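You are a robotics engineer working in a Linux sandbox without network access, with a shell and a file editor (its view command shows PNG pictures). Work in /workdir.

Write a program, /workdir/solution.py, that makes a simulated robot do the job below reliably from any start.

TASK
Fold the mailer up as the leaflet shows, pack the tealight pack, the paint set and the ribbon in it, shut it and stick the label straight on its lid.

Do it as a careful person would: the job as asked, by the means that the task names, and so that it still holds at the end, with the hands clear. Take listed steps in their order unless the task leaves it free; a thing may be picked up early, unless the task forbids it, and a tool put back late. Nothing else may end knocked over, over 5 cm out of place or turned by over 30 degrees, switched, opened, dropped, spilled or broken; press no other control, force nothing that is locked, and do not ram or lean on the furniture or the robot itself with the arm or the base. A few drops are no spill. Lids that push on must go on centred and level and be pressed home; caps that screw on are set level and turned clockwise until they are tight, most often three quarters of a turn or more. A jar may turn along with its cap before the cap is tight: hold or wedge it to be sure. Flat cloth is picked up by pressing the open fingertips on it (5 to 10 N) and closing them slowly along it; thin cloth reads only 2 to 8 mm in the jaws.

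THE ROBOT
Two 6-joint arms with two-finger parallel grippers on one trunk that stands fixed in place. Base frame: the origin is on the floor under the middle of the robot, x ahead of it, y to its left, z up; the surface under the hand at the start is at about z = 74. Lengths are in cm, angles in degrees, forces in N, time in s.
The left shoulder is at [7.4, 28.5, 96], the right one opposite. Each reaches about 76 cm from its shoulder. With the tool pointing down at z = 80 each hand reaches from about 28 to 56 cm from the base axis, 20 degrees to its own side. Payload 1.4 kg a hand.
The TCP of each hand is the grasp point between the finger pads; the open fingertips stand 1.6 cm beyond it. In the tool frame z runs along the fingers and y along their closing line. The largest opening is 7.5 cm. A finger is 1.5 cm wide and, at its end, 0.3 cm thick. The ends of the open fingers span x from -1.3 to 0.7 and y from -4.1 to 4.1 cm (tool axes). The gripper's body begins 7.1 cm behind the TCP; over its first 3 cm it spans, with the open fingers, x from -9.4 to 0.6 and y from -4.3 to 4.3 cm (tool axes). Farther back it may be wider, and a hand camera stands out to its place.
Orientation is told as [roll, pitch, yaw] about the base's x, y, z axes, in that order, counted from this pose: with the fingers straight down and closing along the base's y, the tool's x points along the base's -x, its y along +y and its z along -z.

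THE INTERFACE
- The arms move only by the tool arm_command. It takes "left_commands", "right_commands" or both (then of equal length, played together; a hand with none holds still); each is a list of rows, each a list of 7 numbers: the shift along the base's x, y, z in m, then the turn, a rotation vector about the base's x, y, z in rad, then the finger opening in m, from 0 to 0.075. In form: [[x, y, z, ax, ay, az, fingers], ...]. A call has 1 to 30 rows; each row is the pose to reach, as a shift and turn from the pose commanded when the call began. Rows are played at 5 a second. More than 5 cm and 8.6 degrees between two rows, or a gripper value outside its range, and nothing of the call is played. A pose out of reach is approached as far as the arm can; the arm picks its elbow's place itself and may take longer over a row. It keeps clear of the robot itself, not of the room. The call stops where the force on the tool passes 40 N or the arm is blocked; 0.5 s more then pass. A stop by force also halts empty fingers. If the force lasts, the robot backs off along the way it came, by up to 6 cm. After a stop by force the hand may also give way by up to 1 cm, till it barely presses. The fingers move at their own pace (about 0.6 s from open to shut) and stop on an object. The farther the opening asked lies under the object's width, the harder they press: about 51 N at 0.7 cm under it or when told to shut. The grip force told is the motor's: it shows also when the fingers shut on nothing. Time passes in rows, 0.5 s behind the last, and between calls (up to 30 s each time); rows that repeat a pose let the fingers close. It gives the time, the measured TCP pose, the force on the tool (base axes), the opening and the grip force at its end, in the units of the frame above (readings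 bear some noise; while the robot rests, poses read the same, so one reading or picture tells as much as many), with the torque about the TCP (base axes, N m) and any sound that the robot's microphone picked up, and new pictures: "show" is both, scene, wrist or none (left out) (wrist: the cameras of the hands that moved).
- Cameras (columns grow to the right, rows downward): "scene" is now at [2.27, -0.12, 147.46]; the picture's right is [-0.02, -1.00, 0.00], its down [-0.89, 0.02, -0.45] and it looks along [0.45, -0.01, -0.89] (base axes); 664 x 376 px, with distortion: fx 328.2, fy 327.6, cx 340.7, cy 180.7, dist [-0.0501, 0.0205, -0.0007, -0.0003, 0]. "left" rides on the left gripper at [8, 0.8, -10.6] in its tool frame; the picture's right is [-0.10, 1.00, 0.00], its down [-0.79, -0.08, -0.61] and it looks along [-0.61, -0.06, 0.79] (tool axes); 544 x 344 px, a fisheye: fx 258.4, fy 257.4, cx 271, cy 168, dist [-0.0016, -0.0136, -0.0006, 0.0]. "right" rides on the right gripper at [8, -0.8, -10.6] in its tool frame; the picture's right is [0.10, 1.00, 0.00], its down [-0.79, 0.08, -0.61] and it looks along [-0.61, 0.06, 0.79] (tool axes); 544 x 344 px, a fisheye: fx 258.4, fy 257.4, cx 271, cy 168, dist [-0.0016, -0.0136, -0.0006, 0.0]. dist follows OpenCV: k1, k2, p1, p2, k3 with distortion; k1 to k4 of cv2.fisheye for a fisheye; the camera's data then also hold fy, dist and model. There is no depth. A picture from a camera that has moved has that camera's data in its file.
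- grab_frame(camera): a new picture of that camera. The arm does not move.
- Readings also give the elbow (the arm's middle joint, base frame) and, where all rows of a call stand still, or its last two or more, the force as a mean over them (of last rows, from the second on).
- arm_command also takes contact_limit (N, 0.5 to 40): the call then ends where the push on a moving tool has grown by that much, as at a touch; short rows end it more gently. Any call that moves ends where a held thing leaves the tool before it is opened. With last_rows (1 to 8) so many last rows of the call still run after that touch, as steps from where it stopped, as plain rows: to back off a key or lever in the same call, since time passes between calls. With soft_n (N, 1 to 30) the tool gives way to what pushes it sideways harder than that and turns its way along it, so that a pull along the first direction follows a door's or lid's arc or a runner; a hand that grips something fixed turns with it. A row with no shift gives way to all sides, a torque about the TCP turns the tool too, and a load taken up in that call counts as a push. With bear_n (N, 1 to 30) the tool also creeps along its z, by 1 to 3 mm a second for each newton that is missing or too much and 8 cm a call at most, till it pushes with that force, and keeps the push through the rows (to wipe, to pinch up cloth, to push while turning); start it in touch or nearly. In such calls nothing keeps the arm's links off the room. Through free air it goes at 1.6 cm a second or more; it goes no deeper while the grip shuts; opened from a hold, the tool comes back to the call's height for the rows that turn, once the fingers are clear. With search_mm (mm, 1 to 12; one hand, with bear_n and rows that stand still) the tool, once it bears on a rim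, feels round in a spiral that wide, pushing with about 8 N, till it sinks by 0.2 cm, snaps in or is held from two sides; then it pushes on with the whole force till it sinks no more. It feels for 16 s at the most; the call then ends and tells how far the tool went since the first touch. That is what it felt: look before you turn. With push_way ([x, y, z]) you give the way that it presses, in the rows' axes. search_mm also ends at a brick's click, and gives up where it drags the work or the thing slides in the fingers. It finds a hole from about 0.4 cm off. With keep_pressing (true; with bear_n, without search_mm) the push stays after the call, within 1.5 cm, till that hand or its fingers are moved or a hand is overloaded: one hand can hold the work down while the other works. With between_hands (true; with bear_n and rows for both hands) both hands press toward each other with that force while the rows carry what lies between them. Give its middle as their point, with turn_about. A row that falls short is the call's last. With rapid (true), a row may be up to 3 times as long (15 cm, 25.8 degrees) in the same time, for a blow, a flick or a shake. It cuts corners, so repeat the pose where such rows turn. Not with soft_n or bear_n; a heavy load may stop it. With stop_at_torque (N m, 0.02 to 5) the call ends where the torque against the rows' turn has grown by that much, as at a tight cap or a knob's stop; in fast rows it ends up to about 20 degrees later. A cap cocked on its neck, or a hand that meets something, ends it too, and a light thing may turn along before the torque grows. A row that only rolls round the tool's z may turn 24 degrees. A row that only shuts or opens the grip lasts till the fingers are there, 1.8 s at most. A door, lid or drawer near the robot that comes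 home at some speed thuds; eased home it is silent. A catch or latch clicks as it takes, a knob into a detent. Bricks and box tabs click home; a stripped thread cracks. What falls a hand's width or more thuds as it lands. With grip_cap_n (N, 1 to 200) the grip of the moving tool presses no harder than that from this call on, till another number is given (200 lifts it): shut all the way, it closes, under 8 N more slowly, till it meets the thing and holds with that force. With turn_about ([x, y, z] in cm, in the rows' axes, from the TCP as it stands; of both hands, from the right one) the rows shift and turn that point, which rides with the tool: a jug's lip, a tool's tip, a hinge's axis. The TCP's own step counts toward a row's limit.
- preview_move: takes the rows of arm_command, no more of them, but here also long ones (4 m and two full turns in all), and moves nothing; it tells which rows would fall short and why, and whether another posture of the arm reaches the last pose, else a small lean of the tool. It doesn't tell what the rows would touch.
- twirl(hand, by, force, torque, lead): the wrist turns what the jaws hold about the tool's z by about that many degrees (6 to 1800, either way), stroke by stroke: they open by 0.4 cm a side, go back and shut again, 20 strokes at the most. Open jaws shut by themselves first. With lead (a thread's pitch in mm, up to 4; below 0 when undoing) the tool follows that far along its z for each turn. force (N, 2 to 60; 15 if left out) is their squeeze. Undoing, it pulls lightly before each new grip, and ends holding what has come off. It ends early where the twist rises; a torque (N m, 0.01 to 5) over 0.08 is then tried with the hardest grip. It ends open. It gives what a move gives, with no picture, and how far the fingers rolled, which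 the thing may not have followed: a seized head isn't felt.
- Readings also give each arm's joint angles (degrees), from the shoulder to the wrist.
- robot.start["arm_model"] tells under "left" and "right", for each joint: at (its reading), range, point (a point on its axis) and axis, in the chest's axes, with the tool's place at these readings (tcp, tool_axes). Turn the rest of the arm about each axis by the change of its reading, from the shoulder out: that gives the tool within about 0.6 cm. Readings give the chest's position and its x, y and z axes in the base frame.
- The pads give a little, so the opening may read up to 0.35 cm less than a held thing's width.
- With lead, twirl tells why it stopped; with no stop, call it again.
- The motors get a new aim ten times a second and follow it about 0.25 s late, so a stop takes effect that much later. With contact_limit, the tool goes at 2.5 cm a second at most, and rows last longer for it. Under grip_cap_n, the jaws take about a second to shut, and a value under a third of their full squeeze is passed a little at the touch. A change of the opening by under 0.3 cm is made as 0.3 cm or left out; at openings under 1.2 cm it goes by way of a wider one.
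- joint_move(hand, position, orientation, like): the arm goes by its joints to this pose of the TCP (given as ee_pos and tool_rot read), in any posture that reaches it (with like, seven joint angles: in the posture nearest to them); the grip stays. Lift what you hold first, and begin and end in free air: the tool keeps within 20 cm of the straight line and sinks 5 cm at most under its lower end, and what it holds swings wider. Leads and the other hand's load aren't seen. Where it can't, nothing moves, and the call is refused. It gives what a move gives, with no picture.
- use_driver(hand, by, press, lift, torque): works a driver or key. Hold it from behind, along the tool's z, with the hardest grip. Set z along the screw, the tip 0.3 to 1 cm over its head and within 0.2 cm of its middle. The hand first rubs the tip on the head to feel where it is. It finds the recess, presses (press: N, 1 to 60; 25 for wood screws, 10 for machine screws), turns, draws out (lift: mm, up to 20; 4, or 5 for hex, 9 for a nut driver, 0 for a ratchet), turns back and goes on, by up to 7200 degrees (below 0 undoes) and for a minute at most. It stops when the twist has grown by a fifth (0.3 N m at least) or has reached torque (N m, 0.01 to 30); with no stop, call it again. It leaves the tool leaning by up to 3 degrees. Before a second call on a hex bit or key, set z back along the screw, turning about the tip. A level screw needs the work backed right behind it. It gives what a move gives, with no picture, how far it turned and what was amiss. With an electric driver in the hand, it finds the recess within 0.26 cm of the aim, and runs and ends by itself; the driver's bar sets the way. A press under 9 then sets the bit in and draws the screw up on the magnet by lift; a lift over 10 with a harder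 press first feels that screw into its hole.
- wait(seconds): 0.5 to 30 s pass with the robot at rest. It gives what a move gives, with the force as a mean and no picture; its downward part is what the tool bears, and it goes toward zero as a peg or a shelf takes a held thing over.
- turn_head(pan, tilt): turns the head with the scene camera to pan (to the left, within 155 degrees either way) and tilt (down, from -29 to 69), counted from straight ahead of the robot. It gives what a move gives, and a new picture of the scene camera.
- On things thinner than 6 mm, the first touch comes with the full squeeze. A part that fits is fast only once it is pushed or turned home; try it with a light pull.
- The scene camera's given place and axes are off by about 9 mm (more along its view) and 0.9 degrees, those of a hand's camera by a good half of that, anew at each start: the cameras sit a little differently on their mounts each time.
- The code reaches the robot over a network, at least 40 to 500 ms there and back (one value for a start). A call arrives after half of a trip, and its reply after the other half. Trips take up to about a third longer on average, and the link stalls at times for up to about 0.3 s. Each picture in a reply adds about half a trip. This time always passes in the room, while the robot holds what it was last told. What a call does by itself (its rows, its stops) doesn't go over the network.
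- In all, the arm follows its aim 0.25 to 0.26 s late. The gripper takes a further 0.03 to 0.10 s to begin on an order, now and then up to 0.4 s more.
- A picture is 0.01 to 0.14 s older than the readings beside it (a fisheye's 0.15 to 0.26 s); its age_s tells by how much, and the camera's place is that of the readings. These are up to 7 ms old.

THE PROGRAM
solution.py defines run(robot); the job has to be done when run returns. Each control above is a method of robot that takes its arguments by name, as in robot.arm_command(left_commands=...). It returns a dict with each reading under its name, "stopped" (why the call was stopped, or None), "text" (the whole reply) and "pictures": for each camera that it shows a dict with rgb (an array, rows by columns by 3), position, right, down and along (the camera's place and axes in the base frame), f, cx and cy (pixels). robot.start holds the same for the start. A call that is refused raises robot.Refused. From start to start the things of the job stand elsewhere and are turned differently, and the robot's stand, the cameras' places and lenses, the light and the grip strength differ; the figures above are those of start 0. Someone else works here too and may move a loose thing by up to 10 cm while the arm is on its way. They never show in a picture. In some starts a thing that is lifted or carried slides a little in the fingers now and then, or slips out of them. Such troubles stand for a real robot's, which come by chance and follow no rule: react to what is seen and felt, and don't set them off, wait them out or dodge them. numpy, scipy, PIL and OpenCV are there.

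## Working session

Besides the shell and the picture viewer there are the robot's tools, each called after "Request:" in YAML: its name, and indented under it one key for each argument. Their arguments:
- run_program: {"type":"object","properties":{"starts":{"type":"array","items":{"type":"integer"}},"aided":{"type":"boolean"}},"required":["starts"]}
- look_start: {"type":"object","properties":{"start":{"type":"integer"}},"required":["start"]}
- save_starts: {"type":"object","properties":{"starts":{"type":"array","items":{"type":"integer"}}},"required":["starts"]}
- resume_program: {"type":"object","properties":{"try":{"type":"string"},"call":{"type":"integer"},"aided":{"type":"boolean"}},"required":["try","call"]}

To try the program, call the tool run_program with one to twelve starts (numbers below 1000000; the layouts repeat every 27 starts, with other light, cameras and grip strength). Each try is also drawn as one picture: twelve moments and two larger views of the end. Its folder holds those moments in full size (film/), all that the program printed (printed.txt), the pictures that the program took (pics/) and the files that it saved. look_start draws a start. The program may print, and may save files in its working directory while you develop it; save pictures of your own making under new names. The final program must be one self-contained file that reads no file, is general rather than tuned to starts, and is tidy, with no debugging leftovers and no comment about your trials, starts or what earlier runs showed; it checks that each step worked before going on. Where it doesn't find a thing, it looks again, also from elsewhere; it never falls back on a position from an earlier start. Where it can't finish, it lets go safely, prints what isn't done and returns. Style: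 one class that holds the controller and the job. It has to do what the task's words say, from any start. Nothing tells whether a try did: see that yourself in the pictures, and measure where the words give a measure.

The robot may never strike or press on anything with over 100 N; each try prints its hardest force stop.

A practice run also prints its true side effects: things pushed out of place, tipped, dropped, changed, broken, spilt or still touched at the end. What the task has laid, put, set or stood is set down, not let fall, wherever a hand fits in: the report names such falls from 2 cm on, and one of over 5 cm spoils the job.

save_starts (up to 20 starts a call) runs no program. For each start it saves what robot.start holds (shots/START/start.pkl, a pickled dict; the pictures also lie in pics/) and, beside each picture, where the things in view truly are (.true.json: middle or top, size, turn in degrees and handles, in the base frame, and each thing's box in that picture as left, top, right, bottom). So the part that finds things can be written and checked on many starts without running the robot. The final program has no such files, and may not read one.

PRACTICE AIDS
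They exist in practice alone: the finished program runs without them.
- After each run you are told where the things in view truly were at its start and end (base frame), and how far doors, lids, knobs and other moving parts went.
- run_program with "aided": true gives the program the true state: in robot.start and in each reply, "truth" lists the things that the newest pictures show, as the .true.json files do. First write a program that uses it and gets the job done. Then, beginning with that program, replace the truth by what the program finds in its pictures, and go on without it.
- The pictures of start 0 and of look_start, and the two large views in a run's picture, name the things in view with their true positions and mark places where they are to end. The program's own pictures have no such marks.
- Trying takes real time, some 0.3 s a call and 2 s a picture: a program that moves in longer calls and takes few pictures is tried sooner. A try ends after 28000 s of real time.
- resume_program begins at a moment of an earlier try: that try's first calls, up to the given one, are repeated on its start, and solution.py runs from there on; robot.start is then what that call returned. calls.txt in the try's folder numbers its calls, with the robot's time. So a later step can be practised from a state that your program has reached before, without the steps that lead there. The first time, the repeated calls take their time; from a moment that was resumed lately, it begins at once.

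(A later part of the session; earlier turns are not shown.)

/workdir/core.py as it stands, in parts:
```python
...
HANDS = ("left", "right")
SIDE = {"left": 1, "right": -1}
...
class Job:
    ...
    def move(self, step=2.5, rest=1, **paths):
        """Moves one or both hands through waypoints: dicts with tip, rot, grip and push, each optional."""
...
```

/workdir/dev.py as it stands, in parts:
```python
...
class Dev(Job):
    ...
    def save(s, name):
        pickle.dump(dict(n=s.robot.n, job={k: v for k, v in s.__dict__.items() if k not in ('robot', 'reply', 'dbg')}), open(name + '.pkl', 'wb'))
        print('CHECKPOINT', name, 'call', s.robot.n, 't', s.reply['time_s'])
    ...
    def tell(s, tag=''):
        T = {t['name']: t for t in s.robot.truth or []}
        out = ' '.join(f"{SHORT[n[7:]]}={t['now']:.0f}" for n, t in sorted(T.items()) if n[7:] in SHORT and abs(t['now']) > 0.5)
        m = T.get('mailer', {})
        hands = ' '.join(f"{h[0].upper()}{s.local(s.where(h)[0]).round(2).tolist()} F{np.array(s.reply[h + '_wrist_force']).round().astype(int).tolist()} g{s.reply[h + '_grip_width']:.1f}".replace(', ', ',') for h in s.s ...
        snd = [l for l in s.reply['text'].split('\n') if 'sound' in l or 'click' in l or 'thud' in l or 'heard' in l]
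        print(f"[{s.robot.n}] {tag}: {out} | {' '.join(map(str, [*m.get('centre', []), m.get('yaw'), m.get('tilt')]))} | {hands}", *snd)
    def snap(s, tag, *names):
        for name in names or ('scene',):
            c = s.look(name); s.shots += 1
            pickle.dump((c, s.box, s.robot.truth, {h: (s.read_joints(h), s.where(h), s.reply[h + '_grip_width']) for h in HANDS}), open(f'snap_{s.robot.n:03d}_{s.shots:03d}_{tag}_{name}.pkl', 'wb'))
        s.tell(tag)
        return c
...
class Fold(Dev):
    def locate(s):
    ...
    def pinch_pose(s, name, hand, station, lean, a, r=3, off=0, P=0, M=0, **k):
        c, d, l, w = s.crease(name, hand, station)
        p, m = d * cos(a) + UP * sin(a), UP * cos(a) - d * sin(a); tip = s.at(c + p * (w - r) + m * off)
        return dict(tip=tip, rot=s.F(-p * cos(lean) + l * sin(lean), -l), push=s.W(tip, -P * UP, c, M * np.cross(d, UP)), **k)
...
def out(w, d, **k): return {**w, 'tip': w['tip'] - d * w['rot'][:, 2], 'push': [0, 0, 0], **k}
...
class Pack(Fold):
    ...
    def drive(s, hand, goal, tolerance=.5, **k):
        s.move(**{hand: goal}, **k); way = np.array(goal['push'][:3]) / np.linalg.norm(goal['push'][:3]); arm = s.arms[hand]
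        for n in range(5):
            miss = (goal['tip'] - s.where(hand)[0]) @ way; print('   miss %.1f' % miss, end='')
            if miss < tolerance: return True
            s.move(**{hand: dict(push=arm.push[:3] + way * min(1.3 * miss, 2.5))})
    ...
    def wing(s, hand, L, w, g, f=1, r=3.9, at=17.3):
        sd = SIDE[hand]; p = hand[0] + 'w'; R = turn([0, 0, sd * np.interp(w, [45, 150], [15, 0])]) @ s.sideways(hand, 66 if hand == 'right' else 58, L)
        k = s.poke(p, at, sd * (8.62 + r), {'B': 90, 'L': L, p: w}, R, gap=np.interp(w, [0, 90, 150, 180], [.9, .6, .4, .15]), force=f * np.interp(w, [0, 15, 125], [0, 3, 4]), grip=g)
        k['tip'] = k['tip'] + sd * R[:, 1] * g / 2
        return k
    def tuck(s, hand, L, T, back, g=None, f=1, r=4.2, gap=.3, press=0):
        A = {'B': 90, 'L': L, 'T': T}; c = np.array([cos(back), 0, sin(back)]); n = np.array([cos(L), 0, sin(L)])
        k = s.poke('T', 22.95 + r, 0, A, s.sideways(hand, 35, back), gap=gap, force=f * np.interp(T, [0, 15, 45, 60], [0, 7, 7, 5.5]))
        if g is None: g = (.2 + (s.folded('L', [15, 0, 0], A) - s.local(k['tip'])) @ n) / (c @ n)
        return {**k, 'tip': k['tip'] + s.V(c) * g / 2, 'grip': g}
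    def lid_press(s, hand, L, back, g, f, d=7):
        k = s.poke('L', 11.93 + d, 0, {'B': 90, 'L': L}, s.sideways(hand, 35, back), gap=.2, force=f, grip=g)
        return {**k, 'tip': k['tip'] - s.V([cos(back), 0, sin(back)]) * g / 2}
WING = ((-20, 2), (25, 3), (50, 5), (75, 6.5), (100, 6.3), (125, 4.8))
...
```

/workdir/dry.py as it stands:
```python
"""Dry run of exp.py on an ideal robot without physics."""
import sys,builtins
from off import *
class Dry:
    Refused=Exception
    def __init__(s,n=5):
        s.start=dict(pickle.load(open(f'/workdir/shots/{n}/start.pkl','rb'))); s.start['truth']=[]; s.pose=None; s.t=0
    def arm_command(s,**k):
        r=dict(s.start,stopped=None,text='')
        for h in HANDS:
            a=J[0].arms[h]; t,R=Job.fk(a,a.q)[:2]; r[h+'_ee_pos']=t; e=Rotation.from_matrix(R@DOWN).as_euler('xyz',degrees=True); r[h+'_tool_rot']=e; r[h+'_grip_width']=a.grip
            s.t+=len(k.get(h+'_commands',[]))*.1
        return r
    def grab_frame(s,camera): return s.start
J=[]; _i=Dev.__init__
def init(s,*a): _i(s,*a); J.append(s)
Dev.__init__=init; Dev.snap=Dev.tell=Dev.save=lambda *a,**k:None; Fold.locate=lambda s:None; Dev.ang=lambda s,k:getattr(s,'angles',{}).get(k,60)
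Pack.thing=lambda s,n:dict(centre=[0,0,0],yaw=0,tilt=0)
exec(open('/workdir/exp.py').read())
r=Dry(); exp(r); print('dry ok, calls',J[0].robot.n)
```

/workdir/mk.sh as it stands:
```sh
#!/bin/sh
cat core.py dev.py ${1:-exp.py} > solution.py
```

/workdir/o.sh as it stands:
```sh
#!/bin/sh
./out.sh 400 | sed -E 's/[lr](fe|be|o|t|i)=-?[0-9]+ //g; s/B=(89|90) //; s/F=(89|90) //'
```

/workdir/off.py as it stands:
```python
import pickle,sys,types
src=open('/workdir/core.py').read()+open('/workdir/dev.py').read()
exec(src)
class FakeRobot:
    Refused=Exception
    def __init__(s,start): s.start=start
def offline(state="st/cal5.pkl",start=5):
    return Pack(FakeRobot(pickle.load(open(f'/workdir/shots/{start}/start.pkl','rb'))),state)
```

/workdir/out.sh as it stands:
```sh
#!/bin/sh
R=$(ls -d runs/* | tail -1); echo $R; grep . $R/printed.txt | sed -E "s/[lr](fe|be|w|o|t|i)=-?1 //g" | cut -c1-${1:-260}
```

```bash
cd /workdir && sed -i 's/def tuck(s, hand, L, T, back, g=None, f=1, r=4.2, gap=.3, press=0):/def tuck(s, hand, L, T, back, g=None, f=1, r=4.2, gap=.3, out=35):/; s/k = s.poke(.T., 22.95 + r, 0, A, s.sideways(hand, 35, back)/k = s.poke("T", 22.95 + r, 0, A, s.sideways(hand, out, back)/' dev.py && cat > exp.py <<'E'
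def exp(robot):
    j = Pack(robot, '/workdir/st/packed.pkl'); j.show = HANDS; j.locate(); print(j.box)
    side = lambda h, w, d, **k: dict(w, tip=w['tip'] + j.V([0, d * SIDE[h], 0]), **k)
    def release(h, L): j.move(**{h: [j.wing(h, L, 125, 4.4, 0), j.wing(h, L, 100, 6, 0), j.wing(h, L, 60, 6.5, 0), side(h, j.wing(h, L, 60, 6.5, 0), 3)]})
    S = j.side_hold
    w = S('right', 0, 7, 0); r = j.wing('left', 5, -40, 2, 0)
    j.move(right=[side('right', w, 11, free=1), w], left=[side('left', r, 6, free=1)]); j.move(right=[S('right', 3, 5, 0), S('right', 5, 0, 0)], rest=3, grip_cap_n=200); j.move(right=S('right', 5), left=r); j.tell('held')
    for w, g in WING[1:]: j.drive('left', j.wing('left', 5, w, g))
    j.move(left=j.wing('left', 5, 180, 0, f=0, r=2.4), rest=3); j.tell('squeezed'); release('left', 5); j.tell('released')
    K = lambda T, g=None, f=1, r=4.2, b=0, L=6: j.tuck('left', L, T, b, g, f, r, out=55)
    t = K(-35, 4, 0)
    j.move(left=[side('left', t, 13), t]); j.tell('behind T'); j.save('behindT4')
    for T, g in ((20, 4), (45, 5), (70, 5.8), (90, 6)): j.drive('left', K(T, g)); j.tell('T%d' % T)
    for T, P, b in ((110, 7, -5), (130, 4, -8), (150, 2, -8)): j.move(left={**K(T, r=3.8, b=b), 'push': [0, 0, -P]}, rest=2); j.tell('V%d' % T)
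    j.move(left={}, rest=10); j.move(left=[K(120, f=0, r=3.8, b=-5), K(90, 5.5, 0, 3.8), K(55, 5.5, 0, 3.8)]); j.tell('T off')
    hold = lambda **k: j.pinch_pose('F', 'left', 2, 30, 90, **k); w = hold(grip=3)
    j.move(left=[side('left', K(55, 5.5, 0, 3.8), 12), out(w, 10), w]); j.move(left=hold(grip=0), rest=2); j.move(left=hold(P=10)); j.tell('F held'); j.save('Fheld')
    w = S('right', 5, 5, 0); r = j.wing('right', 5, -40, 2, 0)
    j.move(right=w, rest=2); j.move(right=[side('right', w, 9), side('right', r, 4), r]); j.tell('behind w')
    for w, g in WING[1:]: j.drive('right', j.wing('right', 8 if w < 80 else 5, w, g)); j.tell('w%d' % w)
    j.move(right=j.wing('right', 5, 180, 0, f=0, r=2.4), rest=3); j.tell('squeezed'); release('right', 5); j.tell('released'); j.show = ['left']
    w = hold(grip=3); j.move(left=w, rest=2); j.move(left=[out(w, 10), side('left', K(55, 6.5, 0, 3.8), 12), K(55, 6.5, 0, 3.8)]); j.tell('over T')
    for T, b in ((85, -5), (105, -8), (122, -10)): j.move(left={**K(T, r=3.8, b=b), 'push': [0, 0, -2]}, rest=2); j.tell('V%d' % T)
    V = lambda L: {**j.tuck('left', L, 122, L - np.interp(L, [6, 45], [16, 30]), r=3.8, out=np.interp(L, [6, 45], [55, 35])), 'push': [0, 0, -1]}
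    for L in (25, 45, 55, 62, 68, 74): j.move(left=V(L), rest=2); j.tell('L%d' % L)
    for L, b, g, f, d in ((74, 35, 5, 2, 8), (77, 15, 7.5, 3, 8), (85, 5, 7.5, 6, 8)): j.move(left=j.lid_press('left', L, b, g, f, d), rest=2); j.tell('P%d' % L)
    w = j.lid_press('left', 90, 5, 7.5, 0); j.move(left=[w, out(w, 12)], rest=5); j.snap('off', 'scene', 'right'); j.save('shut')
E
python3 dry.py && ./mk.sh
```

```text
[40.37 -6.05 -0.57]
   miss -0.0   miss -0.0   miss 0.0   miss 0.0   miss 0.0   miss -0.0   miss 0.0   miss 0.0   miss 0.0   miss 0.0   miss -0.0   miss -0.0   miss -0.0   miss 0.0dry ok, calls 337
```

Request:
resume_program:
  try: "048_start5"
  call: 290
  aided: true

```text
start 5: the program ran to its end; ended at 694 s after 57 calls; force stops 0; side effects: none; picture: runs/060_start5/film.png
truly, at the start (base frame, cm): mailer middle [42.6, -3.6, 74.1], turned -86.0 degrees; tealight pack middle [42.2, -40.5, 75.9], turned -73.0 degrees; mailer inside top [43.0, -3.6, 74.3], turned -86.0 degrees; paint set middle [50.9, -38.3, 75.9], turned -80.0 degrees; ribbon middle [59.6, -36.1, 75.8], turned -76.0 degrees; label middle [54.5, 31.0, 81.5], turned -90.0 degrees; mailer left front ear middle [33.0, 7.7, 74.1], turned to -0.0 degrees (shut 90.0, open 0.0); mailer front wall middle [33.8, -4.3, 74.1], turned to -0.0 degrees (shut 90.0, open 0.0); mailer left outer wall middle [41.6, 9.4, 74.1], turned to -0.0 degrees (shut 90.0, open 0.0); mailer left wall top middle [41.3, 12.8, 74.1], turned to 0.0 degrees (shut 90.0, open 0.0); mailer left inner wall middle [41.0, 16.3, 74.1], turned to 0.0 degrees (shut 90.0, open 0.0); mailer left back ear middle [50.3, 9.0, 74.1], turned to 0.0 degrees (shut 90.0, open 0.0); mailer right front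 ear middle [34.9, -16.2, 74.1], turned to -0.0 degrees (shut 90.0, open 0.0); mailer back wall middle [51.4, -2.9, 74.1], turned to -0.0 degrees (shut 90.0, open 0.0); mailer right outer wall middle [43.6, -16.6, 74.1], turned to -0.0 degrees (shut 90.0, open 0.0); mailer right wall top middle [43.8, -20.0, 74.1], turned to 0.0 degrees (shut 90.0, open 0.0)
truly, at the end (base frame, cm): mailer middle [42.5, -8.3, 74.1], turned -96.0 degrees; tealight pack middle [43.6, -2.7, 75.3], turned -6.0 degrees; mailer inside top [42.9, -8.3, 74.3], turned -96.0 degrees; paint set middle [42.3, -14.2, 75.3], turned -9.0 degrees; ribbon middle [42.1, -8.4, 75.2], turned -76.0 degrees; label middle [54.5, 31.0, 81.5], turned -90.0 degrees; mailer right lid wing middle [41.3, -16.8, 82.1], turned to 93.4 degrees (shut 90.0, open 0.0); mailer right wall top middle [41.5, -17.8, 80.5], turned to 81.1 degrees (shut 90.0, open 0.0); mailer tuck flap middle [37.3, -7.7, 89.1], turned to -1.5 degrees (shut 90.0, open 0.0); mailer right outer wall middle [41.4, -18.1, 77.3], turned to 89.6 degrees (shut 90.0, open 0.0); mailer right inner wall middle [41.5, -17.4, 77.5], turned to 98.1 degrees (shut 90.0, open 0.0); mailer left lid wing middle [43.2, 0.4, 82.1], turned to 89.0 degrees (shut 90.0, open 0.0); mailer left wall top middle [43.5, 1.2, 80.5], turned to 87.1 degrees (shut 90.0, open 0.0); mailer lid middle [43.7, -8.4, 83.9], turned to 50.3 degrees (shut 90.0, open 0.0); mailer left outer wall middle [43.6, 1.5, 77.3], turned to 89.6 degrees (shut 90.0, open 0.0); mailer back wall middle [48.1, -8.9, 77.3], turned to 91.2 degrees (shut 90.0, open 0.0)
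truly, parts that move: mailer left front ear turns from 90 (shut) to 0 (open) degrees: -0 at the start, -0 to -0 on the way, -0 at the end; mailer front wall turns from 90 (shut) to 0 (open) degrees: -0 at the start, -0 to 91.1 on the way, 90.6 at the end; mailer left outer wall turns from 90 (shut) to 0 (open) degrees: -0 at the start, -0 to 89.6 on the way, 89.6 at the end; mailer left wall top turns from 90 (shut) to 0 (open) degrees: 0 at the start, 0 to 87.2 on the way, 87.1 at the end; mailer left inner wall turns from 90 (shut) to 0 (open) degrees: 0 at the start, 0 to 92.3 on the way, 92.3 at the end; mailer left back ear turns from 90 (shut) to 0 (open) degrees: 0 at the start, 0 to 0 on the way, 0 at the end; mailer right front ear turns from 90 (shut) to 0 (open) degrees: -0 at the start, -0 to -0 on the way, -0 at the end; mailer back wall turns from 90 (shut) to 0 (open) degrees: -0 at the start, -0 to 91.2 on the way, 91.2 at the end
```

```bash
cd /workdir && ./o.sh | sed -E 's/( +miss -?[0-9.]+)+//'
```

```text
runs/060_start5
[40.37 -6.05 -0.57]
[293] held: B=91 L=3 rw=3 T=-1 | 40.4 -6.1 74.1 -90.0 0 | L[9.33,11.21,12.2] F[1,1,0] g2.1 R[5.1,-7.42,11.14] F[1,-2,7] g0.2
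[299] squeezed: lw=172 L=4 rw=3 T=-1 | 40.7 -6.0 74.1 -90.0 0 | L[4.67,6.3,12.21] F[-2,3,2] g0.5 R[5.24,-7.38,11.14] F[2,-1,5] g0.2
[300] released: lw=92 L=4 rw=2 T=-1 | 40.7 -6.0 74.1 -91.0 0 | L[5.02,14.95,11.46] F[1,0,-1] g6.5 R[5.24,-7.37,11.13] F[1,-2,5] g0.2
[301] behind T: B=91 lw=92 L=4 rw=2 T=-1 | 40.7 -6.0 74.1 -91.0 0 | L[8.69,-0.0,21.05] F[-1,0,0] g4.0 R[5.24,-7.37,11.13] F[1,0,6] g0.2
CHECKPOINT behindT4 call 301 t 615.0
[302] T20: B=91 lw=92 L=6 rw=5 T=13 | 40.0 -5.8 74.1 -87.0 0 | L[4.6,0.35,20.25] F[8,-2,2] g4.0 R[4.92,-7.02,11.09] F[-3,-1,5] g0.2
[303] T45: B=91 lw=92 L=6 rw=5 T=17 | 39.9 -5.8 74.1 -86.0 0 | L[4.63,0.43,20.14] F[7,0,4] g5.0 R[4.84,-6.98,11.1] F[-2,-1,5] g0.3
[309] T70: B=91 lw=92 L=6 rw=6 T=25 | 39.9 -5.8 74.1 -86.0 0 | L[4.88,0.52,19.23] F[6,0,12] g5.8 R[4.84,-6.98,11.09] F[-3,-2,7] g0.3
[313] T90: B=91 lw=92 L=6 rw=6 T=27 | 39.9 -5.8 74.1 -86.0 0 | L[6.02,0.58,18.05] F[4,0,10] g6.0 R[4.84,-6.98,11.09] F[-4,-1,5] g0.3
[314] V110: B=91 lw=92 L=6 rw=5 T=22 | 39.9 -5.8 74.1 -86.0 0 | L[5.2,0.12,17.5] F[2,1,10] g3.9 R[4.85,-6.98,11.09] F[-2,-1,5] g0.2
[315] V130: B=91 lw=92 L=6 rw=6 T=23 | 39.8 -5.8 74.1 -86.0 0 | L[5.45,0.22,16.05] F[2,1,7] g3.4 R[4.83,-6.97,11.09] F[-1,-1,6] g0.3
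[316] V150: B=91 lw=92 L=6 rw=6 T=20 | 39.8 -5.8 74.1 -86.0 0 | L[5.62,0.04,15.26] F[2,2,4] g2.4 R[4.83,-6.97,11.09] F[-1,-1,5] g0.3
[318] T off: B=91 lw=92 L=5 rw=6 T=21 | 39.4 -5.7 74.2 -86.0 0 | L[5.42,0.7,19.33] F[2,1,0] g5.5 R[4.62,-6.84,11.07] F[-2,-1,6] g0.3
[321] F held: B=91 F=91 L=4 | 40.4 -5.5 74.1 -90.0 0 | L[-6.13,1.97,3.59] F[-1,0,13] g0.2 R[5.05,-7.1,11.09] F[-1,1,5] g0.2
CHECKPOINT Fheld call 321 t 648.3
[323] behind w: B=91 F=91 lw=92 rw=7 | 40.4 -5.5 74.1 -90.0 0 | L[-6.13,1.98,3.59] F[0,1,12] g0.2 R[9.36,-11.38,12.28] F[1,0,-1] g2.0
[324] w25: B=91 F=91 lw=92 rw=29 | 40.4 -5.5 74.1 -90.0 0 | L[-6.12,1.99,3.58] F[-1,2,12] g0.2 R[4.76,-12.29,11.87] F[3,1,1] g3.0
[325] w50: B=91 F=91 lw=92 rw=43 | 40.4 -5.5 74.1 -91.0 0 | L[-6.12,1.99,3.58] F[-1,2,12] g0.2 R[4.61,-11.97,12.01] F[3,-1,0] g5.0
[326] w75: B=91 F=91 lw=92 rw=67 | 40.4 -5.5 74.1 -91.0 0 | L[-6.12,1.99,3.58] F[-1,1,13] g0.2 R[4.41,-10.52,11.93] F[0,0,0] g6.5
[327] w100: B=91 F=91 rw=89 | 40.4 -5.5 74.1 -91.0 0 | L[-6.16,1.95,3.58] F[-1,0,13] g0.2 R[4.8,-8.66,12.07] F[-1,-2,0] g6.2
[328] w125: F=91 L=-5 rw=115 | 40.4 -5.5 74.1 -91.0 0 | L[-6.13,1.98,3.58] F[-1,1,13] g0.2 R[5.15,-6.76,12.39] F[-2,0,0] g4.8
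[329] squeezed: F=91 L=5 rw=172 | 40.5 -5.5 74.1 -90.0 0 | L[-6.09,1.99,3.58] F[-1,1,13] g0.2 R[5.08,-6.67,12.4] F[-3,-4,4] g0.4
[330] released: F=91 lw=92 rw=94 | 40.5 -5.5 74.1 -90.0 0 | L[-6.09,1.99,3.58] F[-1,1,13] g0.2 R[5.46,-15.02,11.94] F[-1,1,0] g6.6
[332] over T: lw=89 L=-4 rw=94 T=11 | 41.0 -5.2 74.1 -94.0 0 | L[4.6,0.01,19.67] F[-3,1,0] g6.5
[333] V85: lw=89 L=-3 rw=94 T=15 | 41.0 -5.4 74.1 -94.0 0 | L[4.31,-0.28,18.95] F[1,1,8] g4.1
[334] V105: lw=89 L=-4 rw=94 T=14 | 41.0 -5.4 74.2 -94.0 0 | L[4.51,-0.33,18.95] F[-1,2,7] g4.1
[335] V122: lw=89 L=-6 rw=94 T=17 | 41.0 -5.4 74.2 -94.0 1 | L[5.35,-0.48,19.02] F[0,3,10] g3.8
[336] L25: lw=89 L=2 rw=94 T=18 | 41.0 -6.4 74.2 -95.0 0 | L[3.44,-0.85,17.65] F[0,3,9] g3.8
[337] L45: F=91 lw=89 L=15 rw=94 T=17 | 41.5 -7.8 74.1 -96.0 0 | L[1.72,-1.27,15.7] F[-1,3,11] g4.1
[338] L55: B=91 F=91 lw=89 L=26 rw=94 T=16 | 42.1 -8.4 74.1 -97.0 0 | L[0.56,-1.63,14.63] F[-2,2,7] g4.1
[339] L62: F=91 lw=89 L=50 rw=94 T=9 | 43.3 -9.1 74.1 -100.0 0 | L[-0.91,-1.47,11.51] F[1,0,3] g4.1
[340] L68: F=91 lw=89 L=63 rw=94 T=9 | 43.3 -9.1 74.1 -100.0 0 | L[-1.82,-1.13,9.48] F[1,-2,2] g4.1
[341] L74: F=91 lw=89 L=68 rw=94 T=9 | 43.2 -9.1 74.2 -100.0 0 | L[-2.15,-0.98,8.48] F[1,-1,2] g4.1
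[342] P74: F=91 lw=89 L=71 rw=94 T=5 | 42.3 -8.6 74.1 -98.0 0 | L[-3.62,-0.54,8.1] F[0,0,2] g5.0
[343] P77: F=91 lw=89 L=81 rw=94 T=9 | 41.8 -8.3 74.1 -96.0 0 | L[-5.99,0.18,7.09] F[0,1,2] g7.5
[344] P85: F=91 lw=89 L=88 rw=94 T=-8 | 41.7 -8.3 74.1 -96.0 0 | L[-6.19,0.3,6.46] F[-1,0,5] g7.5
[347] off: B=91 lw=89 L=50 rw=93 T=-2 | 42.5 -8.3 74.1 -96.0 0 | L[-6.12,6.91,15.81] F[0,-1,0] g7.5
CHECKPOINT shut call 347 t 693.2
```

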